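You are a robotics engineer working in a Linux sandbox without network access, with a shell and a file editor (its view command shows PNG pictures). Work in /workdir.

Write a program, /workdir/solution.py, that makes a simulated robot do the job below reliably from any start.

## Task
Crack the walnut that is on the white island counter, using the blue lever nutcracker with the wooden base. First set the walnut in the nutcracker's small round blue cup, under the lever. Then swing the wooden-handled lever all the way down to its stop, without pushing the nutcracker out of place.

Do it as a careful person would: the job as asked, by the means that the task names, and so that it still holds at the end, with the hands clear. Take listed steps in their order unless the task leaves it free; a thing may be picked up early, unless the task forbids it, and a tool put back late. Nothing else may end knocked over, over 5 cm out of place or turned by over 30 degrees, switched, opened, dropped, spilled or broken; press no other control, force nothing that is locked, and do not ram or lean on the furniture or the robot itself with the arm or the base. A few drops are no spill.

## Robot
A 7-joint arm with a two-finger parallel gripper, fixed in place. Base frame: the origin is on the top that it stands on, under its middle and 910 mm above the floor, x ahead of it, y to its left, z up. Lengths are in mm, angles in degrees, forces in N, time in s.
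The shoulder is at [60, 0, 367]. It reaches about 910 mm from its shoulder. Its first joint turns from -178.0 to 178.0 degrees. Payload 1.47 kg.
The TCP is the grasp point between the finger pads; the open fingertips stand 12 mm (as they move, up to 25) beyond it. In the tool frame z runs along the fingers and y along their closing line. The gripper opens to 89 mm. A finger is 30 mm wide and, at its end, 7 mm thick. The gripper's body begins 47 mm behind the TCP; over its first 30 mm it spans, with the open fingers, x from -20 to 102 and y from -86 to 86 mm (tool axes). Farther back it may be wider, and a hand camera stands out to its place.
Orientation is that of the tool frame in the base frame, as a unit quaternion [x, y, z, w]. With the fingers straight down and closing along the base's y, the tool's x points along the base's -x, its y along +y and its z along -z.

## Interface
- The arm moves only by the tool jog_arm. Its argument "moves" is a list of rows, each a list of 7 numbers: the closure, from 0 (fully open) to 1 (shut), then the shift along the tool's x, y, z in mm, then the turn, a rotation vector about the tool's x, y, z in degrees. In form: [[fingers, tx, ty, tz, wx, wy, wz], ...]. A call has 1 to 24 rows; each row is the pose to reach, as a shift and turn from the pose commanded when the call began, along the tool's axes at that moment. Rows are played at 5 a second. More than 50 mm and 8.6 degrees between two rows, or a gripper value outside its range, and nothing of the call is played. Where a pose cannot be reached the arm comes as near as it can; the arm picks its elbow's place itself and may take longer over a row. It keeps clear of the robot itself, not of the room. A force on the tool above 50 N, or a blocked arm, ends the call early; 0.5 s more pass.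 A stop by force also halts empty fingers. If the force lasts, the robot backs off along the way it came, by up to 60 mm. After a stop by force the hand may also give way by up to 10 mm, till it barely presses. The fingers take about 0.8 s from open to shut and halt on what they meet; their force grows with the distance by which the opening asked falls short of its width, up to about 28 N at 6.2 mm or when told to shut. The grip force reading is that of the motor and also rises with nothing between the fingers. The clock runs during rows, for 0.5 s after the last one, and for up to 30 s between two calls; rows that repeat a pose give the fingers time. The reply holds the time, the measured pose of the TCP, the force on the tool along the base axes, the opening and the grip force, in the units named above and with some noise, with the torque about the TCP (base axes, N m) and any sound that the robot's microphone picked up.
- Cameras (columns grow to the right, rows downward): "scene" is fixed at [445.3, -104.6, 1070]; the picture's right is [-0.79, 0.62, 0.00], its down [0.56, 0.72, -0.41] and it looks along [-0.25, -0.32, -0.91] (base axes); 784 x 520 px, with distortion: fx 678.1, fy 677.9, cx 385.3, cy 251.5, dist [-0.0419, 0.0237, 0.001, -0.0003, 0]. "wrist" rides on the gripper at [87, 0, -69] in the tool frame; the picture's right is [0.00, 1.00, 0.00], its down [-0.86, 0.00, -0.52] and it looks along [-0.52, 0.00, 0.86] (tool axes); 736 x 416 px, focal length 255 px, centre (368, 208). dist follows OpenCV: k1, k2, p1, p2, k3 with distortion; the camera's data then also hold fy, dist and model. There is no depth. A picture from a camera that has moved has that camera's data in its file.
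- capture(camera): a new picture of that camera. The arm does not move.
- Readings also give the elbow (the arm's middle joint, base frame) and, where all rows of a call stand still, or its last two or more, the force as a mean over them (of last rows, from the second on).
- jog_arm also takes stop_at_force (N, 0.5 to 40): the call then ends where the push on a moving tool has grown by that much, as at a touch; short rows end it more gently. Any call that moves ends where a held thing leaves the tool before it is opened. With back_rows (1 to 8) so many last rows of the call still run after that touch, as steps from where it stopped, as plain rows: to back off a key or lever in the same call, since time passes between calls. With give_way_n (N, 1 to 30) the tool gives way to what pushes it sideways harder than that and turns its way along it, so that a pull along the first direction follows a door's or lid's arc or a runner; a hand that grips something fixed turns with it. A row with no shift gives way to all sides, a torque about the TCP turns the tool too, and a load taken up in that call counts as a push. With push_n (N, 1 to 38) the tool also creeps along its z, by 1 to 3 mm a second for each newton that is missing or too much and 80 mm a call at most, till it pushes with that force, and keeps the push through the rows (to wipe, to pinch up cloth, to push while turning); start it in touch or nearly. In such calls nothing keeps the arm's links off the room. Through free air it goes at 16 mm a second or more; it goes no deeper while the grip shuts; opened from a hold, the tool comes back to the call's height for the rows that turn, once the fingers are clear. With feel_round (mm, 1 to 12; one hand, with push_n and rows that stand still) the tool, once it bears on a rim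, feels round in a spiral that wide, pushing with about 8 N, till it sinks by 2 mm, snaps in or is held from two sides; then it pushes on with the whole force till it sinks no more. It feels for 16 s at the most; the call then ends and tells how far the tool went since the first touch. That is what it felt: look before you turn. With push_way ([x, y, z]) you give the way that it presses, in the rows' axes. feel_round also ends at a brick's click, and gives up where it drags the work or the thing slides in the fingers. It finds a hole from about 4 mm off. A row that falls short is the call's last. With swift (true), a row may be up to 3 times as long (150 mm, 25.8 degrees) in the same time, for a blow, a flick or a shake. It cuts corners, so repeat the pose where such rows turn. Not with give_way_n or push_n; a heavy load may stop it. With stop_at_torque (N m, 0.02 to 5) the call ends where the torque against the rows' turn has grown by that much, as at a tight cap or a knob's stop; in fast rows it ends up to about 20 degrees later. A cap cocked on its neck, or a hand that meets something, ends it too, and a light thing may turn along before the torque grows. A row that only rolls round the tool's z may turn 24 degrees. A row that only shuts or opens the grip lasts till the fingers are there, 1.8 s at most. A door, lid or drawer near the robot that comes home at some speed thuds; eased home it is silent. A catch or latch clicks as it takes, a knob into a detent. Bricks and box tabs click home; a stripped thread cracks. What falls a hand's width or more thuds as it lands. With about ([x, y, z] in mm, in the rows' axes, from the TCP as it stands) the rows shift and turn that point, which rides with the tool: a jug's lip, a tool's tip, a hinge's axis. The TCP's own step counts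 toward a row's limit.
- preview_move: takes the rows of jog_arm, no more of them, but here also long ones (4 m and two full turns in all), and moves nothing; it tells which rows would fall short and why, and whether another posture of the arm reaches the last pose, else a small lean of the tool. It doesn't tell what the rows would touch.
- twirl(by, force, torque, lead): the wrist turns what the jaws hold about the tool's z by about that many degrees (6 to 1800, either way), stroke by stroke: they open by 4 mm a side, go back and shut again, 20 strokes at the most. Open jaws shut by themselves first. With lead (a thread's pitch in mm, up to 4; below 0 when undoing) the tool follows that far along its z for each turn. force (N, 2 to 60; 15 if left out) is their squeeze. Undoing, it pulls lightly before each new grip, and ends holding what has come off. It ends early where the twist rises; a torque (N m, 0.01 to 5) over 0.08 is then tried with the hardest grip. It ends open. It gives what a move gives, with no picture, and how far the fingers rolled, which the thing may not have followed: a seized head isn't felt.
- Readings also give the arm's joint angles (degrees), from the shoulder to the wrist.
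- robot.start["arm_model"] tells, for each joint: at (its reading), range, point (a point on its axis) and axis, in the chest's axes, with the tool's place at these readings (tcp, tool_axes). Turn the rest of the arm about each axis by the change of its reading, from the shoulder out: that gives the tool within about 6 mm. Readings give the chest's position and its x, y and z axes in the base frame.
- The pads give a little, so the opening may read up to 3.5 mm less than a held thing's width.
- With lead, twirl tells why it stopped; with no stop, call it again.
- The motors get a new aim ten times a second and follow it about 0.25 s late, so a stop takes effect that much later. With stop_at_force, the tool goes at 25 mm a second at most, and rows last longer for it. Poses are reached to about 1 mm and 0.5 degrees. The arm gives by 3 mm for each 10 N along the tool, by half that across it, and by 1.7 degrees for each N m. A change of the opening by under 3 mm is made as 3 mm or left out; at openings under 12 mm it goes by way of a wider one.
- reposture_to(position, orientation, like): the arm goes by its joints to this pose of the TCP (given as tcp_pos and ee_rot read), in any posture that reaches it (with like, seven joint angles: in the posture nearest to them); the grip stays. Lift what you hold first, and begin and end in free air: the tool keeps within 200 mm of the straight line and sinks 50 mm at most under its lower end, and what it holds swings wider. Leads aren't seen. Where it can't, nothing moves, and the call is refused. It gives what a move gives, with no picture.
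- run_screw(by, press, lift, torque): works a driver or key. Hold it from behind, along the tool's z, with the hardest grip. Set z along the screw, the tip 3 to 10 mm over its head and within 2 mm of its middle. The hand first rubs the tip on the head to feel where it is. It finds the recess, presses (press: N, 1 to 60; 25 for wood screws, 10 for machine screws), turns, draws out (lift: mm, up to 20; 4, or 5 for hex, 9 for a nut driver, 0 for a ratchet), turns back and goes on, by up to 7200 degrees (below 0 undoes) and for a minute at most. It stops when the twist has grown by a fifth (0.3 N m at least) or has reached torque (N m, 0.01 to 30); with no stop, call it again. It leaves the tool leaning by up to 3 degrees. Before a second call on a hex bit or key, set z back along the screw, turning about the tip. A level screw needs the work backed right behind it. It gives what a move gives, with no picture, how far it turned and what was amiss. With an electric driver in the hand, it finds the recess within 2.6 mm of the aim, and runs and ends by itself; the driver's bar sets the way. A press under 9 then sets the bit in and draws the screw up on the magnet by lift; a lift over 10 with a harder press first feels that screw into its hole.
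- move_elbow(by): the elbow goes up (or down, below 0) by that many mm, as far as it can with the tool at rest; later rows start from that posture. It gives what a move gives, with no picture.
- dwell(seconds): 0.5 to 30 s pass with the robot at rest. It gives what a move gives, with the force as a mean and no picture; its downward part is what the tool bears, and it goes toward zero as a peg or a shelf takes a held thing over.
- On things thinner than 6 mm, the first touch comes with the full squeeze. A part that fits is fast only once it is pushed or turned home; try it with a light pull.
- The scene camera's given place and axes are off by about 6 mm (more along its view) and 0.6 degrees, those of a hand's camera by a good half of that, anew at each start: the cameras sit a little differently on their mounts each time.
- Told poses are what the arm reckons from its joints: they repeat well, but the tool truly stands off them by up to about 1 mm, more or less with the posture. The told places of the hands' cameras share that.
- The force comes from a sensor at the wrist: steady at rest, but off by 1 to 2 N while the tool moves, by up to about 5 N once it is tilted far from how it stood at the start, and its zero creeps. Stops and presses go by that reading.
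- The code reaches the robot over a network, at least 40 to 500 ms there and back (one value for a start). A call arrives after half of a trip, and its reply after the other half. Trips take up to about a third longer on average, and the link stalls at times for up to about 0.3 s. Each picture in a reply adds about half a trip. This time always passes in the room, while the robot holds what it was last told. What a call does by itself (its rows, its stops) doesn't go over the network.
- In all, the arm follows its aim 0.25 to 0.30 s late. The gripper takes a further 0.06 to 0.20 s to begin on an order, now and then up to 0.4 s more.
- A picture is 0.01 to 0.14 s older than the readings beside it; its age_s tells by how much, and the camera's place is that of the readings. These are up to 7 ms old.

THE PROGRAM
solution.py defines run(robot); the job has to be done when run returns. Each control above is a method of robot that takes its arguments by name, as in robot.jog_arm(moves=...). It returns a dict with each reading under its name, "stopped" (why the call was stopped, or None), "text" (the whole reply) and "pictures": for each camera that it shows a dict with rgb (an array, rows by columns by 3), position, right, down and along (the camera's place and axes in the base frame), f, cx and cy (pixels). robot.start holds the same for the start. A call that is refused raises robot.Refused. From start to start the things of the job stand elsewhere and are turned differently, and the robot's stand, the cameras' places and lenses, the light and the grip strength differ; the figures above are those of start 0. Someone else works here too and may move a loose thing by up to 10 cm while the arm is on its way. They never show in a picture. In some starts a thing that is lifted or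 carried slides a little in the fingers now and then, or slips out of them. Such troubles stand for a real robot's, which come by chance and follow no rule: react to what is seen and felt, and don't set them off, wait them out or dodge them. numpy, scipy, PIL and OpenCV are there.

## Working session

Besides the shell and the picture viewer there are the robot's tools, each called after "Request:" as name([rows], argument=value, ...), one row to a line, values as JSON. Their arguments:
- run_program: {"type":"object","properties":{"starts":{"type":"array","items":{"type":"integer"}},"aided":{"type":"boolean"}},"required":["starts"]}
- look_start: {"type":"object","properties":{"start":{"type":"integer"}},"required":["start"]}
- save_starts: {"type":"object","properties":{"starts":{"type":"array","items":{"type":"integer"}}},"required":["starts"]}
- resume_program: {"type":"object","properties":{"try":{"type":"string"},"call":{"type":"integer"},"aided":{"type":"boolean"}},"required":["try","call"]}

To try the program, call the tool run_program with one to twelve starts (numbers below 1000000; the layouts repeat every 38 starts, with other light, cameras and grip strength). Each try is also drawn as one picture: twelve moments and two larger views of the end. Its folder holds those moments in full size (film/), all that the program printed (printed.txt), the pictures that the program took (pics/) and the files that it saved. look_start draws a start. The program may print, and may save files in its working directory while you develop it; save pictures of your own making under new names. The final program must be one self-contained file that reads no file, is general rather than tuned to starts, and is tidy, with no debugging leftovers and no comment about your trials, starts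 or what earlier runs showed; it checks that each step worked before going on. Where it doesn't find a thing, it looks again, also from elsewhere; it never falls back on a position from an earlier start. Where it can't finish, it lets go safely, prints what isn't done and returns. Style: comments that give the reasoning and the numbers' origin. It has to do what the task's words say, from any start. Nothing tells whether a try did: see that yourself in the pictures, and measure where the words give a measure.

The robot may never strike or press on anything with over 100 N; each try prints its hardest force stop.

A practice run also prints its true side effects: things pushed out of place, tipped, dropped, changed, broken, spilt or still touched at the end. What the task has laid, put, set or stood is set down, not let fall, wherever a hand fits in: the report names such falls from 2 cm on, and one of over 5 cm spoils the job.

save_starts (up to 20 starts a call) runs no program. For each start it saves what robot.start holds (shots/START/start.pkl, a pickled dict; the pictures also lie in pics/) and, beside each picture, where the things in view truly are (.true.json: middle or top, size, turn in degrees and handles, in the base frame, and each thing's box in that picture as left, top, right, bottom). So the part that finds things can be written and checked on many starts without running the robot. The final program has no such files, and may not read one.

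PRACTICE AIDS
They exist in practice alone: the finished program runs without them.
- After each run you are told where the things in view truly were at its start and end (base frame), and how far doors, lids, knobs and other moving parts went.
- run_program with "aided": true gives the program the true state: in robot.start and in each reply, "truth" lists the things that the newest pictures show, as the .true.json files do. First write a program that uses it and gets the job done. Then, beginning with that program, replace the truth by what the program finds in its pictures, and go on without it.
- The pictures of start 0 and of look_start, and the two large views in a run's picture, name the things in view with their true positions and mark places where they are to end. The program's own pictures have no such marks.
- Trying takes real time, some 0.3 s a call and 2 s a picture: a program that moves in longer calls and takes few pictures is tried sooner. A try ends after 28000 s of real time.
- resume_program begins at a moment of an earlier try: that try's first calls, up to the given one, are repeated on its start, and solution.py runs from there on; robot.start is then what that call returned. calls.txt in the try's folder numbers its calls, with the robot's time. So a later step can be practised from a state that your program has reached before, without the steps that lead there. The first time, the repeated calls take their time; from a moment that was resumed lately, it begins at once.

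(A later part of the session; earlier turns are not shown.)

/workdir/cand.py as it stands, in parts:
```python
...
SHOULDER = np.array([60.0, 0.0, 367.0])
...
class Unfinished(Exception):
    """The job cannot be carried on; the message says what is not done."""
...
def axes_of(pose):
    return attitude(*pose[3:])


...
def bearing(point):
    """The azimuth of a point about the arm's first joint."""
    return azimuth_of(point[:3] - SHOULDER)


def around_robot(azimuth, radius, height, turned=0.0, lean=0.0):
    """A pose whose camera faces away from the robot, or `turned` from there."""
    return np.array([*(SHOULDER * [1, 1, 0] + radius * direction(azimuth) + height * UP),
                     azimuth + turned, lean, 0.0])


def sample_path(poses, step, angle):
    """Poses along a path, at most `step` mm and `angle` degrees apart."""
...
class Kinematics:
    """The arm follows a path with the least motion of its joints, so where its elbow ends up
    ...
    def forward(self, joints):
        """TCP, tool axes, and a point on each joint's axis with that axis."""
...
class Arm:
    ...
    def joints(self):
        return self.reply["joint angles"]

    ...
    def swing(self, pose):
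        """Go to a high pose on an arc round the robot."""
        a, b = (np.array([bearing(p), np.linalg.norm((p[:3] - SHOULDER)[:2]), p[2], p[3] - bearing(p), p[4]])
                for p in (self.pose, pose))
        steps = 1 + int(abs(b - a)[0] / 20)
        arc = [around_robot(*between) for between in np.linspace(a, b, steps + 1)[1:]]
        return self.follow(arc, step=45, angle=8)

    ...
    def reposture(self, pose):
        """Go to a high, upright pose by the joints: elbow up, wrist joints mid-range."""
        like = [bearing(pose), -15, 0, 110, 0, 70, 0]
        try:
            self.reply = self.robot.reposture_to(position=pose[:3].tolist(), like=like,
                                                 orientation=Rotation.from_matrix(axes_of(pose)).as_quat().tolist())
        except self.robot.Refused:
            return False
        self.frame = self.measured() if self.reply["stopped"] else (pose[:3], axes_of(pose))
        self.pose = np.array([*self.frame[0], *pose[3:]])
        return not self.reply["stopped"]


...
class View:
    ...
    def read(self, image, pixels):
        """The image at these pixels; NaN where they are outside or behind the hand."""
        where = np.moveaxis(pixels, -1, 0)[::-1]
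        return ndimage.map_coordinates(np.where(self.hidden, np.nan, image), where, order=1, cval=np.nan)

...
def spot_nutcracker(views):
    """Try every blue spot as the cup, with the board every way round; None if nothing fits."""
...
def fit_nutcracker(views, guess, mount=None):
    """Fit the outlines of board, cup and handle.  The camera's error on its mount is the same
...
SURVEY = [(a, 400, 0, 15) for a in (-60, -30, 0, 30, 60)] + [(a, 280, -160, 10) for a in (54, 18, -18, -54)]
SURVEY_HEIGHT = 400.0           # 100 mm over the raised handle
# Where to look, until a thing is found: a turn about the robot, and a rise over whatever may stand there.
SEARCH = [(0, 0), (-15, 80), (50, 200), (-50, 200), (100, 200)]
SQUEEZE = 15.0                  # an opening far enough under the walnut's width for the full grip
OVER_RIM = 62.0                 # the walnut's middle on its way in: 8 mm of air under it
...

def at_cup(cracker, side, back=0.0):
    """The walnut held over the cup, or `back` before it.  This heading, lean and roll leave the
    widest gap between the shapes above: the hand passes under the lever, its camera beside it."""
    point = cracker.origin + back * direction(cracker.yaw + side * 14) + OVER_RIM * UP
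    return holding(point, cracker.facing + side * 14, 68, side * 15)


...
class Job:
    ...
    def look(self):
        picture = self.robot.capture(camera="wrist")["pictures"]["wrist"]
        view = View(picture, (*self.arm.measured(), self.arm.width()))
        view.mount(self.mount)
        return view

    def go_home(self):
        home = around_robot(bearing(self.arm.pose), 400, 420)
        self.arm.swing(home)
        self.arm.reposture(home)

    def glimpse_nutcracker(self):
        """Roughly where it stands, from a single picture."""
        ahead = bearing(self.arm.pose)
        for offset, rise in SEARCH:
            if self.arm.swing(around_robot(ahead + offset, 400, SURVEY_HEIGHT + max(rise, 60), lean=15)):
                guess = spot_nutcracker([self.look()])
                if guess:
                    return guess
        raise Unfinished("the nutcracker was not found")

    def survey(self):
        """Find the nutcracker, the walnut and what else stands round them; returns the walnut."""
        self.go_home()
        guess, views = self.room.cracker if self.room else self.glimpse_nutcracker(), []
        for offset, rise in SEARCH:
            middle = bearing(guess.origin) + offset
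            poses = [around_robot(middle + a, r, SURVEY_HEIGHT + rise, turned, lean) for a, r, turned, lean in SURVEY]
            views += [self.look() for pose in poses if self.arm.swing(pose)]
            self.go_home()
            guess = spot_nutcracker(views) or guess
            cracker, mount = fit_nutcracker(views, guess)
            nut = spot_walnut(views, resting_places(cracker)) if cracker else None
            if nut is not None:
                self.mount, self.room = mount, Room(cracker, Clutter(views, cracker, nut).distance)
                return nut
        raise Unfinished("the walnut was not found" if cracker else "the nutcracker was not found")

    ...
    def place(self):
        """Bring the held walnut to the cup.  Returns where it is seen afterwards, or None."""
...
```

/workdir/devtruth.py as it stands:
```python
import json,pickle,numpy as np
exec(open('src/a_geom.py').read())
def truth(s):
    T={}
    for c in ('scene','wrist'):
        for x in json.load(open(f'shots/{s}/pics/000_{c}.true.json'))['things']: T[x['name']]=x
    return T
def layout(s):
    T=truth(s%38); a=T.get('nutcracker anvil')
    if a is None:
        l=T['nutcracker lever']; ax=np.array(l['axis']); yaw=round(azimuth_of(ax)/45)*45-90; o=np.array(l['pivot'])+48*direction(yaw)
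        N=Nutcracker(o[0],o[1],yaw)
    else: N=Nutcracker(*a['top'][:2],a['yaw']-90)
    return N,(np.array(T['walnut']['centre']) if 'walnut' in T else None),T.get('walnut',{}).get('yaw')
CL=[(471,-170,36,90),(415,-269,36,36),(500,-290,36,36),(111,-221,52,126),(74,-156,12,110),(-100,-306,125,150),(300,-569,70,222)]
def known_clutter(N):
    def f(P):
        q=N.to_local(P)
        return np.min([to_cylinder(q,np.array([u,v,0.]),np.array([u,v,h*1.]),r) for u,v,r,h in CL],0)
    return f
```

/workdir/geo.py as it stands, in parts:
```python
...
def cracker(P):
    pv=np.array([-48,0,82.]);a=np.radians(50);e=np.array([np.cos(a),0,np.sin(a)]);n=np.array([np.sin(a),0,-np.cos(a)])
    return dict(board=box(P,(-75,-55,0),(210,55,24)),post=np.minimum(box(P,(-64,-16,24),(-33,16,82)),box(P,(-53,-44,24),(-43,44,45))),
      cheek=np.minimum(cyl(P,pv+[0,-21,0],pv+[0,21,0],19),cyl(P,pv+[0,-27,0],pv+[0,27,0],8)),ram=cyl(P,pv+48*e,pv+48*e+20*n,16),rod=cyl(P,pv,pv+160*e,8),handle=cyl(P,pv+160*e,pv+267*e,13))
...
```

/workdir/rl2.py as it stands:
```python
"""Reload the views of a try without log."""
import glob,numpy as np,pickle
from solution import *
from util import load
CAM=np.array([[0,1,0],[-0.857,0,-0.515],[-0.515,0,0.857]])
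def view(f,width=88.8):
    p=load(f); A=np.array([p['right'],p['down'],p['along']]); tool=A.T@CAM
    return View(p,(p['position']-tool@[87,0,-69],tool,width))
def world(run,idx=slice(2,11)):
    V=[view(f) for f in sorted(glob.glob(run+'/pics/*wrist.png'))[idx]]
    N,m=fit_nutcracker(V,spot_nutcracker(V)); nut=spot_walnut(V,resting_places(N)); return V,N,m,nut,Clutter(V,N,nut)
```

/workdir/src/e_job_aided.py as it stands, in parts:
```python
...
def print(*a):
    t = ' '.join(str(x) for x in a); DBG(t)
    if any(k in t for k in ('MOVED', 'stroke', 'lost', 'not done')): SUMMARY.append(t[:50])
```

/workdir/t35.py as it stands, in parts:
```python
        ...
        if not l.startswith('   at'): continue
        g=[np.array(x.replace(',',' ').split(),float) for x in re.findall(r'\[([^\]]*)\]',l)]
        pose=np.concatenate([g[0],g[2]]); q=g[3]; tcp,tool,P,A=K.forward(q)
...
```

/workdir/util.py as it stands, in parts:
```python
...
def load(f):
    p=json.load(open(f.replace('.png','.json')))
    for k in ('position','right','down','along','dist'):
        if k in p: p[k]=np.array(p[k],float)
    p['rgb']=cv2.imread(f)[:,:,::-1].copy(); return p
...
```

View /workdir/runs/043_start114/film.png

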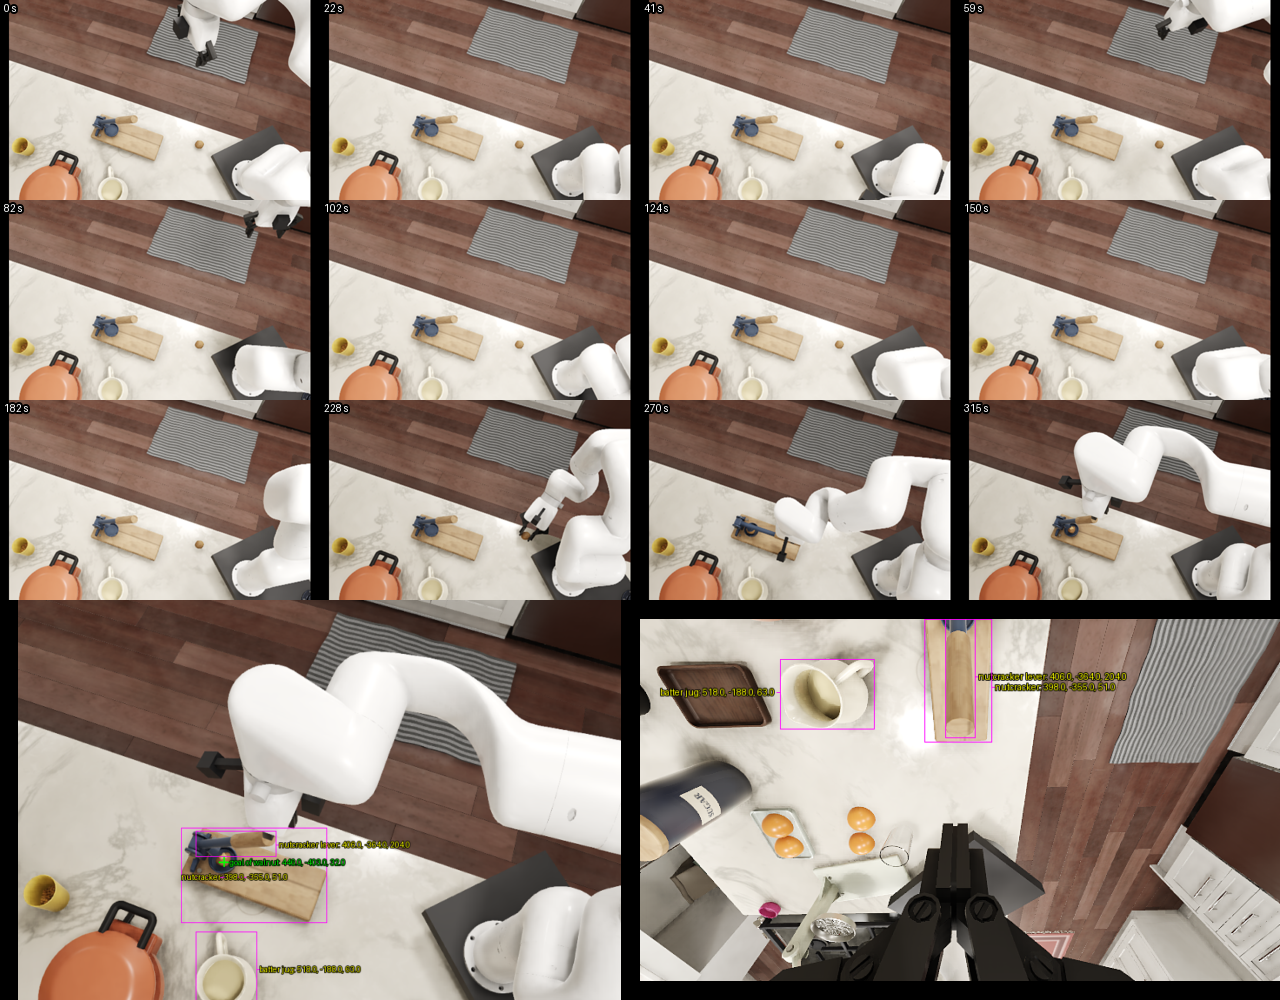

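```bash
cd /workdir && export OMP_NUM_THREADS=1 && cp cand.py solution.py && cat > t42.py <<'EOF'
import pickle,numpy as np,sys
import solution as S
from solution import *
K=Kinematics(pickle.load(open('shots/0/start.pkl','rb')))
def play(q,poses):
    out=[]; q=np.array(q,float)
    for pose in sample_path(poses,20,4):
        for _ in range(8):
            tcp,tool,P,A=K.forward(q); e=np.concatenate([(pose[:3]-tcp)/1000,Rotation.from_matrix(axes_of(pose)@tool.T).as_rotvec()])
            if np.abs(e).max()<.001: break
            J=np.vstack([np.cross(A,tcp-P).T/1000,A.T]); st=np.degrees(np.linalg.pinv(J)@e)
            free=~((q<=K.low)&(st<0)|(q>=K.high)&(st>0)); st=np.degrees(np.linalg.pinv(J*free)@e); q=np.clip(q+st*min(1,15/np.abs(st).max()),K.low,K.high)
        out.append((q.copy(),P[3].copy(),P[5].copy()))
    return out
def arc(p0,p1):
    a,b=(np.array([bearing(p),np.linalg.norm((p[:3]-SHOULDER)[:2]),p[2],p[3]-bearing(p),p[4]]) for p in (p0,p1))
    return [around_robot(*x) for x in np.linspace(a,b,2+int(abs(b-a)[0]/20))]
def survey(mid,z,poses=SURVEY,b0=-60):
    p=around_robot(b0,400,420); q=np.array([b0,-15.3,0,117.5,0,78,0.]); q=play(q,[p,p])[-1][0]
    for a,r,t,l in poses:
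        n=around_robot(mid+a,r,z,t,l); o=play(q,arc(p,n)); q=o[-1][0]; p=n
        E=np.array([x[1] for x in o]); print('  ',(a,r,t,l),q.round(),'elbow',E[-1].round(),'lowest',E[E[:,2].argmin()].round())
if __name__=='__main__':
    for mid,z in ((-46,400),(-61,480)): print(mid,z); survey(mid,z)
EOF
python3 t42.py; grep '^   at' runs/028_start70/dbg.txt 2>/dev/null | head -14 | cut -c1-200; grep -h -o '"name": "citrus[^}]*}' -r shots/*/pics/*.json | head -3; python3 - <<'EOF'
import glob,json
seen=set()
for f in glob.glob('/workdir/shots/*/pics/*.true.json'):
    for t in json.load(open(f))['things']:
        if t['name'] not in seen: seen.add(t['name'])
print(seen)
EOF
```

```text
-46 400
   (-60, 400, 0, 15) [-84. -29. -19. 135. -12.  58.  10.] elbow [ 33.  96. 648.] lowest [ 33.  96. 648.]
   (-30, 400, 0, 15) [-67. -27.  -7. 135.  -4.  57.   4.] elbow [ 20.  80. 651.] lowest [ 30.  96. 647.]
   (0, 400, 0, 15) [-51. -27.   4. 135.   3.  57.  -2.] elbow [  8.  71. 652.] lowest [ 16.  80. 650.]
   (30, 400, 0, 15) [-35. -28.  16. 135.  10.  58.  -8.] elbow [-10.  66. 649.] lowest [ -9.  69. 648.]
   (60, 400, 0, 15) [-18. -31.  27. 135.  18.  59. -14.] elbow [-37.  57. 643.] lowest [-37.  59. 643.]
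   (54, 280, -160, 10) [-63. -57.  47. 130.  29. 100. 122.] elbow [ -7. 218. 559.] lowest [ -7. 218. 559.]
   (18, 280, -160, 10) [-86. -47.  42. 131.  22.  95. 132.] elbow [ 83. 190. 595.] lowest [  1. 218. 561.]
   (-18, 280, -160, 10) [-107.  -39.   33.  132.   14.   91.  142.] elbow [131. 136. 622.] lowest [ 89. 187. 597.]
   (-54, 280, -160, 10) [-125.  -34.   21.  132.    7.   89.  151.] elbow [146.  89. 638.] lowest [134. 133. 623.]
-61 480
   (-60, 400, 0, 15) [-89. -30. -23. 122. -15.  72.  12.] elbow [ 38. 105. 645.] lowest [ 38. 105. 645.]
   (-30, 400, 0, 15) [-75. -28. -12. 122.  -7.  70.   6.] elbow [ 25.  85. 650.] lowest [ 37. 104. 645.]
   (0, 400, 0, 15) [-60. -27.  -0. 122.  -0.  70.   0.] elbow [ 17.  74. 652.] lowest [ 23.  85. 650.]
   (30, 400, 0, 15) [-46. -28.  11. 122.   7.  70.  -6.] elbow [  5.  72. 651.] lowest [  6.  74. 650.]
   (60, 400, 0, 15) [-32. -30.  23. 122.  14.  72. -12.] elbow [-18.  71. 646.] lowest [-17.  72. 645.]
   (54, 280, -160, 10) [-80. -50.  42. 115.  24. 110. 124.] elbow [ 58. 203. 585.] lowest [ 58. 203. 585.]
   (18, 280, -160, 10) [-99. -41.  37. 116.  16. 105. 135.] elbow [117. 153. 616.] lowest [ 65. 201. 587.]
   (-18, 280, -160, 10) [-117.  -34.   27.  117.    9.  102.  145.] elbow [137. 101. 636.] lowest [120. 150. 617.]
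   (-54, 280, -160, 10) [-132.  -30.   14.  117.    3.  101.  155.] elbow [137.  68. 646.] lowest [138.  99. 637.]
{'canister lid', 'walnut', 'small tumbler', 'nutcracker', 'nutcracker anvil', 'nutcracker lever', 'orange half', 'batter jug'}
```

```bash
cd /workdir && export OMP_NUM_THREADS=1 && grep -n -E ' (70\.2|171\.6) s' runs/043_start114/calls.txt; cat > t43.py <<'EOF'
import re,glob,pickle,numpy as np
from solution import *
from devtruth import layout
K=Kinematics(pickle.load(open('shots/0/start.pkl','rb')))
rows=[]
for r in sorted(glob.glob('runs/02[3-8]_*')):
    s=int(r.split('start')[1]); N,_,_=layout(s); E=[]
    try: L=open(r+'/dbg.txt').read().splitlines()
    except: continue
    for l in L:
        if not l.startswith('   at'): continue
        g=[np.array(x.replace(',',' ').split(),float) for x in re.findall(r'\[([^\]]*)\]',l)]
        tcp,tool,P,A=K.forward(g[3]); E.append((P[3],np.concatenate([g[0],g[2]]),g[3]))
    if not E: continue
    k=int(np.argmax([e[0][1]-(0 if N.yaw%90 else -e[0][0]*0) for e in E])); e=E[k]
    print(s,'yaw',round(N.yaw),'elbow',e[0].round(),'at',e[1].round(),e[2].round(),'lowest z',round(min(x[0][2] for x in E)))
EOF
python3 t43.py | head -40; cat > solution.py <<'EOF'
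def run(robot):
    print(robot.start["text"])
EOF
```

```text
43:43 70.2 s jog_arm
100:100 171.6 s jog_arm
40 yaw -225 elbow [-29. 179. 588.] at [ 337.   39.  398. -152.   10.    0.] [-53. -49.  44. 131.  23.  96. 130.] lowest z 532
41 yaw -225 elbow [-30. 173. 592.] at [ 337.   39.  400. -152.   10.    0.] [-52. -48.  43. 131.  23.  95. 131.] lowest z 551
42 yaw 90 elbow [103. 177. 603.] at [ 281. -173.  400. -198.   10.    0.] [-93. -45.  40. 131.  20.  94. 135.] lowest z 530
43 yaw -225 elbow [-26. 180. 588.] at [ 336.   33.  398. -153.   10.    0.] [-54. -49.  43. 131.  23.  96. 130.] lowest z 547
44 yaw -225 elbow [-33. 177. 588.] at [ 337.   41.  401. -152.   10.    0.] [-52. -49.  43. 130.  23.  96. 130.] lowest z 530
45 yaw -225 elbow [-29. 178. 588.] at [ 337.   37.  400. -152.   10.    0.] [-53. -49.  43. 130.  23.  96. 130.] lowest z 546
46 yaw -225 elbow [-33. 171. 592.] at [ 336.   40.  401. -152.   10.    0.] [-51. -48.  42. 131.  23.  95. 131.] lowest z 547
47 yaw -225 elbow [-31. 182. 584.] at [ 336.   39.  398. -152.   10.    0.] [-53. -50.  44. 131.  24.  96. 130.] lowest z 529
48 yaw -225 elbow [-29. 179. 588.] at [ 337.   41.  400. -152.   10.    0.] [-53. -49.  44. 130.  24.  96. 130.] lowest z 353
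49 yaw -225 elbow [-29. 178. 588.] at [ 336.   38.  400. -152.   10.    0.] [-53. -49.  43. 131.  23.  96. 130.] lowest z 550
50 yaw -225 elbow [-29. 178. 588.] at [ 337.   38.  399. -152.   10.    0.] [-53. -49.  43. 131.  23.  96. 130.] lowest z 547
51 yaw -225 elbow [-30. 173. 592.] at [ 336.   44.  399. -151.   10.    0.] [-52. -48.  43. 130.  23.  96. 130.] lowest z 534
40 yaw -225 elbow [170. 181. 576.] at [ 319. -235.  450. -102.   10.    0.] [-111.  -52.   46.  123.   30.   89.   29.] lowest z 576
52 yaw 90 elbow [192. 200. 544.] at [ 277. -177.  400. -199.   10.    0.] [-114.  -60.   48.  129.   31.  102.  119.] lowest z 530
53 yaw -225 elbow [-26. 180. 588.] at [ 337.   37.  400. -152.   10.    0.] [-54. -49.  43. 130.  23.  96. 130.] lowest z 532
54 yaw -225 elbow [-29. 178. 588.] at [ 337.   38.  401. -152.   10.    0.] [-53. -49.  43. 130.  23.  96. 130.] lowest z 543
55 yaw -225 elbow [-30. 173. 592.] at [ 337.   36.  400. -152.   10.    0.] [-52. -48.  43. 130.  23.  96. 131.] lowest z 540
56 yaw -225 elbow [-26. 180. 588.] at [ 338.   35.  400. -153.   10.    0.] [-54. -49.  43. 130.  23.  96. 130.] lowest z 548
57 yaw -225 elbow [-33. 177. 588.] at [ 337.   41.  400. -152.   10.    0.] [-52. -49.  43. 131.  23.  96. 130.] lowest z 534
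58 yaw -225 elbow [-30. 173. 592.] at [ 337.   41.  400. -152.   10.    0.] [-52. -48.  43. 130.  23.  96. 130.] lowest z 512
59 yaw 90 elbow [162. 194. 569.] at [ 275. -178.  400. -199.   10.    0.] [-108.  -54.   46.  130.   27.   99.  124.] lowest z 512
60 yaw 90 elbow [156. 197. 569.] at [ 278. -175.  400. -199.   10.    0.] [-106.  -54.   46.  130.   27.   99.  125.] lowest z 538
61 yaw -225 elbow [ 32. 109. 643.] at [  13. -276.  401. -260.   10.    0.] [-81. -32. -12. 132.  -8.  89. 170.] lowest z 534
62 yaw -225 elbow [-26. 180. 588.] at [ 337.   39.  400. -152.   10.    0.] [-54. -49.  44. 130.  24.  96. 130.] lowest z 551
63 yaw -225 elbow [-27. 175. 592.] at [ 338.   35.  400. -153.   10.    0.] [-53. -48.  43. 130.  23.  96. 130.] lowest z 517
42 yaw 90 elbow [159. 195. 569.] at [ 279. -175.  400. -199.   10.    0.] [-107.  -54.   46.  130.   27.   99.  125.] lowest z 534
45 yaw -225 elbow [-29. 178. 588.] at [ 337.   37.  400. -152.   10.    0.] [-53. -49.  43. 130.  23.  96. 130.] lowest z 551
46 yaw -225 elbow [-27. 175. 592.] at [ 338.   37.  400. -152.   10.    0.] [-53. -48.  43. 130.  23.  96. 130.] lowest z 551
48 yaw -225 elbow [ 39. 105. 645.] at [   9. -275.  400. -260.   10.    0.] [-84. -31. -11. 132.  -8.  89. 169.] lowest z 353
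54 yaw -225 elbow [-29. 178. 588.] at [ 338.   39.  400. -152.   10.    0.] [-53. -49.  43. 130.  23.  96. 130.] lowest z 538
59 yaw 90 elbow [162. 194. 569.] at [ 277. -178.  400. -199.   10.    0.] [-108.  -54.   46.  130.   28.   99.  124.] lowest z 512
64 yaw -225 elbow [-33. 177. 588.] at [ 337.   41.  400. -152.   10.    0.] [-52. -49.  43. 131.  23.  96. 130.] lowest z 555
65 yaw -225 elbow [-29. 178. 588.] at [ 336.   43.  400. -151.   10.    0.] [-53. -49.  43. 130.  24.  96. 129.] lowest z 534
66 yaw -225 elbow [-24. 176. 592.] at [ 337.   34.  400. -153.   10.    0.] [-54. -48.  43. 130.  23.  96. 130.] lowest z 551
67 yaw -225 elbow [-29. 178. 588.] at [ 336.   42.  400. -152.   10.    0.] [-53. -49.  43. 130.  23.  96. 130.] lowest z 530
68 yaw -225 elbow [-61. 102. 619.] at [ -53. -384.  400. -106.   15.    0.] [-53. -39. -42. 134. -32.  65.  26.] lowest z 534
69 yaw -225 elbow [-26. 180. 588.] at [ 338.   35.  401. -153.   10.    0.] [-54. -49.  43. 130.  24.  96. 130.] lowest z 551
70 yaw -225 elbow [-26. 180. 588.] at [ 338.   36.  400. -153.   10.    0.] [-54. -49.  43. 130.  24.  96. 130.] lowest z 534
71 yaw -225 elbow [-30. 173. 592.] at [ 337.   43.  400. -151.   10.    0.] [-52. -48.  43. 130.  23.  96. 130.] lowest z 538
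72 yaw -225 elbow [-29. 178. 588.] at [ 337.   41.  401. -152.   10.    0.] [-53. -49.  43. 130.  24.  96. 130.] lowest z 551
```

Request:
resume_program(try="043_start114", call=43)

```text
start 114: the program ran to its end; ended at 70 s after 0 calls; force stops 0; side effects: nutcracker lever was not taken as far as it goes; picture: runs/044_start114/film.png
truly, at the start (base frame, mm): walnut middle [141.0, -199.0, 15.0], turned -3.0 degrees; nutcracker anvil top [446.0, -403.0, 32.0], turned -135.0 degrees; nutcracker lever middle [406.0, -364.0, 204.0], turned to -0.0 degrees (shut 0.0, open 55.0)
truly, at the end (base frame, mm): walnut middle [141.0, -199.0, 15.0], turned -3.0 degrees; nutcracker anvil top [446.0, -403.0, 32.0], turned -135.0 degrees; nutcracker lever middle [406.0, -364.0, 204.0], turned to -0.0 degrees (shut 0.0, open 55.0); citrus press lever middle [206.0, 269.0, 339.0], turned to -0.0 degrees (shut 0.0, open 55.0)
truly, parts that move: nutcracker lever turns from 0 (shut) to 55 (open) degrees: -0 at the start, -0 to -0 on the way, -0 at the end; waffle iron lid turns from 0 (shut) to 102 (open) degrees: -0 at the start, -0 to -0 on the way, -0 at the end; citrus press lever turns from 0 (shut) to 55 (open) degrees: -0 at the start, -0 to -0 on the way, -0 at the end
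clock: 70.2
tcp_pos: [343.1, -34.7, 480.3]
ee_rot: [-0.183, 0.979, -0.012, -0.084]
ft_force: [0.2, 0.2, 0.2]
torque: [-0.03, 0.02, 0.0]
gripper_width: 88.8
grip_force: 0.1
joint angles: [-94.4, -61.5, 43.9, 113.6, 31.2, 116.0, 103.8]
elbow: [115.1, 236.1, 539.9]
joints allow a turn about the tool's z of: [120.0, -330.0]
the upper arm leant on something, up to 46 N
chest position: [0.0, -0.0, 367.0]
chest axes: [[1.0, 0.0, 0.0], [0.0, 1.0, 0.0], [0.0, 0.0, 1.0]]
hardest press of base, trunk or arm so far: 45 N
stops so far: 1
stopped in row 21: the arm was blocked (upper arm on something outside); the commanded pose is now the measured one
```

```bash
cd /workdir && cp cand.py solution.py; sed -n 28,46p runs/043_start114/calls.txt | tr '\n' ';'; grep '^   at' runs/027_start52/dbg.txt runs/02*_start52/dbg.txt | head -12 | cut -c1-220;  grep -h '^   at' runs/02*_start68/dbg.txt | head -12 | cut -c1-220
```

```text
28 44.9 s capture;29 46.8 s jog_arm;30 46.9 s capture;31 51.9 s jog_arm;32 53.1 s reposture_to;33 55.9 s jog_arm;34 56.0 s capture;35 58.6 s jog_arm;36 58.7 s capture;37 60.6 s jog_arm;38 60.6 s capture;39 62.5 s jog_arm;40 62.6 s capture;41 65.3 s jog_arm;42 65.3 s capture;43 70.2 s jog_arm;44 72.8 s jog_arm;45 72.9 s capture;46 74.8 s jog_arm;runs/025_start52/dbg.txt:   at [-156. -336.  420.] [0.5 0.3 0. ] [-123.    0.    0.] [-116, -15, -6, 118, -2, 78, 1] E -1 [0.6, -0.1, -0.2] 88.8  
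runs/025_start52/dbg.txt:   at [-156.3 -336.4  460.4] [ 0.2 -0.1  0.4] [-123.   15.    0.] [-119, -27, -3, 126, -2, 67, 2] E -1 [-0.1, -0.2, -0.3] 88.8  
runs/025_start52/dbg.txt:   at [-297.5 -179.6  399.5] [-0.3  0.4 -0.5] [-153.   15.    0.] [-134, -28, -16, 135, -10, 58, 8] E -3 [0.2, 0.0, -0.2] 88.8  
runs/025_start52/dbg.txt:   at [-159.2 -334.7  400. ] [ 0.1 -0.2  0. ] [-123.   15.    0.] [-119, -27, -4, 135, -3, 57, 2] E 0 [0.3, 0.0, 0.1] 88.8  
runs/025_start52/dbg.txt:   at [  37.  -399.3  400. ] [-0.3  0.1  0. ] [-93.  15.   0.] [-102, -27, 7, 135, 4, 57, -3] E -1 [0.2, 0.2, -0.4] 88.8  
runs/025_start52/dbg.txt:   at [ 239.9 -356.7  399.6] [-0.1  0.5 -0.4] [-63.  15.   0.] [-86, -29, 19, 135, 12, 58, -10] E -5 [0.3, 0.3, 0.0] 88.8  
runs/025_start52/dbg.txt:   at [ 393.9 -219.7  400.2] [-0.6 -0.4  0.2] [-33.  15.   0.] [-68, -32, 29, 135, 20, 60, -16] E -11 [-0.2, 0.3, 0.1] 88.8  
runs/025_start52/dbg.txt:   at [ 276.9 -177.4  400. ] [ 0.1 -0.2  0. ] [-199.   10.    0.] [-114, -60, 48, 129, 31, 102, 119] E -100 [0.3, 0.2, -0.1] 88.8  
runs/025_start52/dbg.txt:   at [ 131.2 -271.1  399.7] [-0.1 -0.3 -0.3] [-235.   10.    0.] [-138, -50, 44, 130, 24, 96, 129] E -61 [0.4, 0.1, -0.2] 88.8  
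runs/025_start52/dbg.txt:   at [ -41.7 -260.6  400.5] [-0.2  0.4  0.5] [-271.   10.    0.] [-155, -40, 34, 131, 15, 91, 141] E -25 [0.2, 0.3, -0.5] 88.8  
runs/025_start52/dbg.txt:   at [-174.9 -151.1  399.5] [ 0.6  0.4 -0.5] [-307.   10.    0.] [-161, -32, 12, 132, 3, 88, 156] E -4 [0.4, 0.2, -0.3] 88.8  
runs/025_start52/dbg.txt:   at [-275.8 -216.3  419.8] [ 0.6  0.1 -0.2] [-147.    0.    0.] [-124, -17, -20, 118, -6, 78, 5] E -2 [0.5, 0.1, -0.1] 88.8  
   at [460.   18.5 420.3] [ 0.4 -0.2  0.3] [3. 0. 0.] [47, -20, -38, 117, -12, 79, 11] E -7 [0.0, -0.3, 0.2] 88.8  
   at [459.   19.  459.6] [-0.6  0.3 -0.4] [ 3. 15.  0.] [3, -27, 0, 125, 0, 67, 0] E 0 [0.1, -0.5, 0.4] 88.8  
   at [ -53.1 -383.8  400. ] [-0.5  0.   0. ] [-106.   15.    0.] [-53, -39, -42, 134, -32, 65, 26] E -32 [0.2, -0.1, -0.7] 88.8  
   at [ 154.8 -388.3  400.3] [0.4 0.4 0.3] [-76.  15.   0.] [-36, -33, -33, 134, -23, 61, 19] E -16 [0.2, -0.4, -0.6] 88.8  
   at [ 336.  -288.9  400.3] [-0.1  0.5  0.3] [-46.  15.   0.] [-18, -30, -23, 135, -16, 59, 13] E -7 [0.5, -0.5, -0.5] 88.8  
   at [ 443.6 -112.   400.3] [-0.2  0.6  0.3] [-16.  15.   0.] [-2, -28, -12, 135, -8, 57, 6] E -2 [0.1, -0.6, -0.2] 88.8  
   at [448.3  94.9 399.8] [-0.4  0.5 -0.2] [14. 15.  0.] [14, -27, 0, 135, 0, 57, 0] E 0 [0.0, -0.3, 0.1] 88.8  
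   at [337.5  36.8 400.1] [-0.  -0.5  0.1] [-152.   10.    0.] [-25, -35, 26, 132, 10, 90, 148] E -13 [0.3, 0.2, -0.4] 88.8  
   at [ 306.3 -132.9  399.7] [-0.1  0.  -0.3] [-188.   10.    0.] [-42, -32, 13, 132, 3, 88, 156] E -3 [-0.2, 0.3, -0.2] 88.8  
   at [ 181.3 -252.5  400.5] [ 0.1 -0.1  0.5] [-224.   10.    0.] [-59, -31, -2, 132, -4, 89, 164] E 0 [-0.2, 0.3, 0.1] 88.8  
   at [   8.6 -275.5  400.3] [-1.1 -0.1  0.3] [-260.   10.    0.] [-136, -36, 28, 132, 11, 90, 146] E -14 [-0.1, 0.4, 0.3] 88.8  
   at [ -11.8 -393.1  420.6] [0.  0.4 0.6] [-100.    0.    0.] [-102, -16, 2, 118, 0, 78, 0] E -1 [0.0, 0.1, 0.0] 88.8  grep: runs/027_start52/dbg.txt: No such file or directory
```

```bash
cd /workdir && python3 - <<'EOF'
s=open('cand.py').read()
def rep(a,b):
    global s
    assert s.count(a)==1,(s.count(a),a)
    s=s.replace(a,b)
rep('''        """Go to a high, upright pose by the joints: elbow up, wrist joints mid-range."""
        like = [bearing(pose), -15, 0, 110, 0, 70, 0]
''','''        """Go to a high, fairly upright pose by the joints.  Unlike rows, this keeps the elbow on top
        and leaves the turning to the last joint."""
        like = [bearing(pose), -15, 0, 110, 0, 70, bearing(pose) - pose[3]]
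''')
a=s.index('    def go_home(self):'); b=s.index('            guess = spot_nutcracker(views) or guess')
s=s[:a]+'''    def go_home(self):
        self.arm.swing(home_near(self.arm.pose))
        self.arm.reposture(home_near(self.arm.pose))

    def glimpse_nutcracker(self):
        """Roughly where it stands.  One picture takes in 70 degrees to either side of the arm."""
        ahead = bearing(self.arm.pose)
        for offset in (0, -30, 30):
            self.arm.reposture(around_robot(ahead + offset, 400, SURVEY_HEIGHT + 60, lean=15))
            guess = spot_nutcracker([self.look()])
            if guess:
                return guess
        raise Unfinished("the nutcracker was not found")

    def survey(self):
        """Find the nutcracker, the walnut and what else stands round them; returns the walnut."""
        self.go_home()
        guess, views = self.room.cracker if self.room else self.glimpse_nutcracker(), []
        for offset in (0, -10, 10):     # further rounds look from between the first one's poses
            middle = bearing(guess.origin) + offset
            poses = [around_robot(middle + a, r, SURVEY_HEIGHT, turned, lean) for a, r, turned, lean in SURVEY]
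            self.arm.swing(poses[0])
            views += [self.look() for pose in poses if self.arm.reposture(pose)]
            self.arm.reposture(home_near(self.arm.pose))
'''+s[b:]
rep('''# Where to look, until a thing is found: a turn about the robot, and a rise over whatever may stand there.
SEARCH = [(0, 0), (-15, 80), (50, 200), (-50, 200), (100, 200)]
''','')
rep('''def at_cup(cracker, side, back=0.0):
''','''def home_near(pose):
    return around_robot(bearing(pose), 400, SURVEY_HEIGHT + 20)


def at_cup(cracker, side, back=0.0):
''')
open('cand.py','w').write(s)
w=open('wrap_tail.txt').read()
w=w.replace('''                    reply = value(**kw)
''','''                    reply = value(**kw)
                    e = np.array(reply["elbow"]); r = np.hypot(e[0] - 60, e[1])
                    if e[1] > 100 and r > Spy.far[0]: Spy.far = (r, e.round().tolist(), reply["clock"])
''').replace('''        last = None
''','''        last = None
        far = (0,)
''').replace('''    _run(Spy())
''','''    _run(Spy())
    print("elbow farthest behind", Spy.far)
''').replace('"stopped in", ','').replace('''Job.approach = _logged
''','''Job.approach = _logged
_survey = Job.survey


def _survey_logged(self):
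    nut = _survey(self)
    print("survey", self.room.cracker.place.round(1), nut.round(1))
    return nut


Job.survey = _survey_logged
''')
open('wrap_tail.txt','w').write(w)
b=open('blind_tail.txt').read().replace('_count[0] > 4','_count[0] > 2').replace('_count[1] > 4','_count[1] > 2')
open('blind_tail.txt','w').write(b)
EOF
cat cand.py wrap_tail.txt blind_tail.txt > solution.py; awk 'length>120' cand.py
```

```text
(no output)
```

Request:
run_program(starts=[68,98,118])

```text
start 68: the program ran to its end; ended at 270 s after 122 calls; force stops 0; side effects: none; picture: runs/045_start68/film.png
truly, at the start (base frame, mm): walnut middle [304.0, -117.0, 15.0], turned -104.0 degrees; nutcracker anvil top [481.0, -438.0, 32.0], turned -135.0 degrees; nutcracker lever middle [442.0, -399.0, 204.0], turned to -0.0 degrees (shut 0.0, open 55.0); citrus press lever middle [229.0, 257.0, 339.0], turned to -0.0 degrees (shut 0.0, open 55.0); canister lid middle [672.0, 177.0, 202.0], turned -45.0 degrees
truly, at the end (base frame, mm): nutcracker anvil top [481.0, -438.0, 32.0], turned -135.0 degrees; nutcracker lever middle [442.0, -399.0, 204.0], turned to -0.0 degrees (shut 0.0, open 55.0); nutcracker middle [433.0, -391.0, 51.0], turned -135.0 degrees; batter jug middle [554.0, -224.0, 63.0], turned -105.0 degrees
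truly, parts that move: nutcracker lever turns from 0 (shut) to 55 (open) degrees: -0 at the start, -0 to 55 on the way, -0 at the end; citrus press lever turns from 0 (shut) to 55 (open) degrees: -0 at the start, -0 to -0 on the way, -0 at the end; napkin drawer slides from 0 (shut) to 316 (open) mm: 0 at the start, 0 to 0 on the way, 0 at the end; cookie mold drawer slides from 0 (shut) to 316 (open) mm: 0 at the start, 0 to 0 on the way, 0 at the end; waffle iron switch turns from 0 (shut) to 44 (open) degrees: -0 at the start, -0 to -0 on the way, -0 at the end; waffle iron lid turns from 0 (shut) to 102 (open) degrees: -0 at the start, -0 to -0 on the way, -0 at the end
cracker 1 3 [ 476. -436.  132.]
cracker 1 -27 [ 482. -436.  136.]
cracker 1 33 [ 476. -436.  132.]
cracker 9 -107 [ 482. -436.  136.]
walnut 9 [ 304.87755069 -117.20285114   15.        ] last nine alone [ 304.87755069 -117.20285114   15.        ]
cracker 18 -117 [ 482. -436.  136.]
walnut 18 [ 304.65407358 -117.21401299   15.        ] last nine alone [ 304.51568868 -117.18523775   15.        ]
cracker 27 -97 [ 482. -436.  136.]
walnut 27 [ 304.74725453 -117.16393311   15.        ] last nine alone [ 304.7509746  -117.11424048   15.        ]
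survey [ 484.5 -439.1  135.3] [ 304.7 -117.2   15. ]
approach [ 304.7 -117.2   15. ] 52.0 (array([ 300., -124.,   30.,   54.,   55.,    0.]), array([23.])) [-101.   28.   24.  143.   35.   56. -161.]
The walnut is cracked: the lever has been down to its stop.
elbow farthest behind (np.float64(122.3652319901368), [2.0, 108.0, 638.0], 48.4)

start 98: the program ran to its end; ended at 301 s after 159 calls; force stops 0; side effects: none; picture: runs/045_start98/film.png
truly, at the start (base frame, mm): walnut middle [27.0, -187.0, 15.0], turned 38.0 degrees; nutcracker anvil top [30.0, -600.0, 32.0], turned 180.0 degrees; nutcracker lever middle [30.0, -544.0, 204.0], turned to -0.0 degrees (shut 0.0, open 55.0)
truly, at the end (base frame, mm): nutcracker anvil top [30.0, -600.0, 32.0], turned 180.0 degrees; nutcracker lever middle [30.0, -544.0, 204.0], turned to -0.0 degrees (shut 0.0, open 55.0); nutcracker middle [30.0, -533.0, 51.0], turned 180.0 degrees; batter jug middle [233.0, -500.0, 63.0], turned -150.0 degrees
truly, parts that move: nutcracker lever turns from 0 (shut) to 55 (open) degrees: -0 at the start, -0 to 55 on the way, -0 at the end; citrus press lever turns from 0 (shut) to 55 (open) degrees: -0 at the start, -0 to -0 on the way, -0 at the end; cookie mold drawer slides from 0 (shut) to 316 (open) mm: 0 at the start, 0 to 0 on the way, 0 at the end; napkin drawer slides from 0 (shut) to 316 (open) mm: 0 at the start, 0 to 0 on the way, 0 at the end; ramekin drawer slides from 0 (shut) to 316 (open) mm: 0 at the start, 0 to 0 on the way, 0 at the end; waffle iron switch turns from 0 (shut) to 44 (open) degrees: -0 at the start, -0 to -0 on the way, -0 at the end; waffle iron lid turns from 0 (shut) to 102 (open) degrees: -0 at the start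, -0 to -0 on the way, -0 at the end
cracker 1 -136 [  44. -616.   92.]
cracker 1 -166 [  32. -610.   88.]
cracker 1 -106 [  26. -616.   88.]
cracker 9 -154 [  32. -610.   92.]
walnut 9 [  26.135125   -188.40372315   15.        ] last nine alone [  26.135125   -188.40372315   15.        ]
cracker 18 -163 [  32. -604.   92.]
walnut 18 [  25.97928637 -188.23139522   15.        ] last nine alone [  25.96998653 -188.08268407   15.        ]
cracker 27 -144 [  32. -604.   92.]
walnut 27 [  25.93786932 -188.25818451   15.        ] last nine alone [  25.95406516 -188.33570293   15.        ]
survey [  29.3 -601.1   90. ] [  25.9 -188.3   15. ]
approach [  25.9 -188.3   15. ] 52.0 (array([  33., -194.,   30., -220.,   55.,    0.]), array([23.])) [-72.  32.   8. 130. -24.  74. 175.]
141.0 stopped in row 8: the held thing left the tool; the commanded pose is now the measured one [62.2, -309.4, 65.3] [-0.2, -0.1, -0.2]
cracker 9 -153 [  32. -604.   92.]
walnut 9 [  65.32597533 -277.87615607   15.        ] last nine alone [  65.32597533 -277.87615607   15.        ]
survey [  28.4 -601.    89.8] [  65.3 -277.9   15. ]
approach [  65.3 -277.9   15. ] 52.0 (array([  57., -277.,   30.,   -9.,   55.,    0.]), array([23.])) [-146.   26.    9.  141.   43.   61. -166.]
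The walnut is cracked: the lever has been down to its stop.
elbow farthest behind (np.float64(118.79831648638798), [90.0, 115.0, 640.0], 30.7)

start 118: the program ran to its end; ended at 243 s after 121 calls; force stops 0; side effects: none; picture: runs/045_start118/film.png
truly, at the start (base frame, mm): walnut middle [77.0, -159.0, 15.0], turned -134.0 degrees; nutcracker anvil top [30.0, -600.0, 32.0], turned -180.0 degrees; nutcracker lever middle [30.0, -544.0, 204.0], turned to -0.0 degrees (shut 0.0, open 55.0); citrus press lever middle [342.0, 75.0, 339.0], turned to -0.0 degrees (shut 0.0, open 55.0); canister lid middle [600.0, -300.0, 202.0], turned -90.0 degrees; batter jug middle [233.0, -500.0, 63.0], turned -150.0 degrees; orange half middle [300.0, -185.0, 18.0], turned -90.0 degrees; small tumbler middle [200.0, -130.0, 45.0], turned -90.0 degrees
truly, at the end (base frame, mm): nutcracker anvil top [30.0, -600.0, 32.0], turned -180.0 degrees; nutcracker lever middle [30.0, -544.0, 204.0], turned to -0.0 degrees (shut 0.0, open 55.0); nutcracker middle [30.0, -533.0, 51.0], turned -180.0 degrees; batter jug middle [233.0, -500.0, 63.0], turned -150.0 degrees
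truly, parts that move: nutcracker lever turns from 0 (shut) to 55 (open) degrees: -0 at the start, -0 to 55 on the way, -0 at the end; citrus press lever turns from 0 (shut) to 55 (open) degrees: -0 at the start, -0 to -0 on the way, -0 at the end; napkin drawer slides from 0 (shut) to 316 (open) mm: 0 at the start, 0 to 0 on the way, 0 at the end; cookie mold drawer slides from 0 (shut) to 316 (open) mm: 0 at the start, 0 to 0 on the way, 0 at the end; ramekin drawer slides from 0 (shut) to 316 (open) mm: 0 at the start, 0 to 0 on the way, 0 at the end; waffle iron switch turns from 0 (shut) to 44 (open) degrees: -0 at the start, -0 to -0 on the way, -0 at the end; waffle iron lid turns from 0 (shut) to 102 (open) degrees: -0 at the start, -0 to -0 on the way, -0 at the end
cracker 1 -55 [  20. -598.   88.]
cracker 1 -85 [  38. -592.   92.]
cracker 1 -25 [  26. -604.   92.]
cracker 9 -154 [  26. -598.   88.]
walnut 9 [  76.24527771 -158.60137727   15.        ] last nine alone [  76.24527771 -158.60137727   15.        ]
cracker 18 -164 [  26. -598.   88.]
walnut 18 [  75.98610611 -158.70364022   15.        ] last nine alone [  75.95789709 -158.68281055   15.        ]
cracker 27 -144 [  26. -598.   88.]
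walnut 27 [  75.99350878 -158.72517361   15.        ] last nine alone [  75.90196155 -158.75491103   15.        ]
survey [  30.2 -600.2   90.1] [  76.  -158.7   15. ]
approach [  76.  -158.7   15. ] 52.0 (array([  71., -166.,   30.,   56.,   55.,    0.]), array([22.3])) [-133.   34.   22.  130.    1.   72. -165.]
The walnut is cracked: the lever has been down to its stop.
elbow farthest behind (np.float64(282.5977353058584), [-125.0, 214.0, 459.0], 19.7)
```

```bash
cd /workdir && export OMP_NUM_THREADS=1 && sed -i '/            self.arm.swing(poses\[0\])/d' cand.py && sed -n 1,32p runs/045_start68/calls.txt | tr '\n' ';'; echo; cat > t44.py <<'EOF'
import sys,glob,numpy as np
from rl2 import *
from devtruth import truth
import json
for r,a in eval(sys.argv[1]):
    V=[view(f) for f in sorted(glob.glob(r+'/pics/*wrist.png'))[a:a+9]]
    N,m=fit_nutcracker(V,spot_nutcracker(V)); print(r,a,N.place.round(1),m.round(2),[round(load(f).get('age_s',-1),2) for f in sorted(glob.glob(r+'/pics/*wrist.png'))[a:a+9]],flush=True)
EOF
ls -d runs/*start68; (python3 t44.py "[('runs/045_start68',4),('runs/045_start68',13),('runs/045_start68',22)]" > /tmp/a.txt &) ; python3 t44.py "[(r,2) for r in sorted(glob.glob('runs/02*_start68'))]+[('runs/036_start106',2)]"; sleep 20; cat /tmp/a.txt; cat runs/045_start68/pics/$(ls runs/045_start68/pics | grep wrist.json | sed -n 6p)
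```

```text
1 5.4 s jog_arm;2 7.5 s reposture_to;3 9.0 s reposture_to;4 9.4 s capture;5 12.5 s reposture_to;6 13.0 s capture;7 16.2 s reposture_to;8 16.7 s capture;9 23.1 s jog_arm;10 24.9 s jog_arm;11 28.1 s reposture_to;12 28.6 s capture;13 31.3 s reposture_to;14 31.8 s capture;15 33.8 s reposture_to;16 34.2 s capture;17 37.2 s reposture_to;18 37.7 s capture;19 40.0 s reposture_to;20 40.4 s capture;21 45.0 s reposture_to;22 45.4 s capture;23 48.4 s reposture_to;24 48.8 s capture;25 51.0 s reposture_to;26 51.5 s capture;27 53.2 s reposture_to;28 53.6 s capture;29 58.2 s reposture_to;30 61.7 s jog_arm;31 63.0 s reposture_to;32 63.5 s capture;
runs/027_start68
runs/045_start68
cracker 9 -108 [ 482. -436.  136.]
cracker 9 -107 [ 476. -436.  132.]
{"position": [169.2, -453.0, 488.6], "right": [-0.9717, -0.2362, -0.0029], "down": [-0.2277, 0.9331, 0.2785], "along": [-0.0631, 0.2714, -0.9604], "f": 255.3, "cx": 368.0, "cy": 208.0, "age_s": 0.023}Traceback (most recent call last):
  File "/workdir/t44.py", line 7, in <module>
    N,m=fit_nutcracker(V,spot_nutcracker(V)); print(r,a,N.place.round(1),m.round(2),[round(load(f).get('age_s',-1),2) for f in sorted(glob.glob(r+'/pics/*wrist.png'))[a:a+9]],flush=True)
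        ~~~~~~~~~~~~~~^^^^^^^^^^^^^^^^^^^^^^
  File "/workdir/solution.py", line 613, in fit_nutcracker
    start = state = np.concatenate([guess.place, np.zeros(6) if mount is None else mount])
                                    ^^^^^^^^^^^
AttributeError: 'NoneType' object has no attribute 'place'
Traceback (most recent call last):
  File "/workdir/t44.py", line 7, in <module>
    N,m=fit_nutcracker(V,spot_nutcracker(V)); print(r,a,N.place.round(1),m.round(2),[round(load(f).get('age_s',-1),2) for f in sorted(glob.glob(r+'/pics/*wrist.png'))[a:a+9]],flush=True)
        ~~~~~~~~~~~~~~^^^^^^^^^^^^^^^^^^^^^^
  File "/workdir/solution.py", line 613, in fit_nutcracker
    start = state = np.concatenate([guess.place, np.zeros(6) if mount is None else mount])
                                    ^^^^^^^^^^^
AttributeError: 'NoneType' object has no attribute 'place'
```

```bash
cd /workdir && cp cand.py solution.py && cp cand.py final.py && wc -l cand.py && cat t44.py && ls runs | tail -15
```

```text
1214 cand.py
import sys,glob,numpy as np
from rl2 import *
from devtruth import truth
import json
for r,a in eval(sys.argv[1]):
    V=[view(f) for f in sorted(glob.glob(r+'/pics/*wrist.png'))[a:a+9]]
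    N,m=fit_nutcracker(V,spot_nutcracker(V)); print(r,a,N.place.round(1),m.round(2),[round(load(f).get('age_s',-1),2) for f in sorted(glob.glob(r+'/pics/*wrist.png'))[a:a+9]],flush=True)
039_start101
040_start101
041_start87
042_start124
042_start126
042_start134
042_start139
042_start162
042_start164
043_start114
043_start118
044_start114
045_start118
045_start68
045_start98
```

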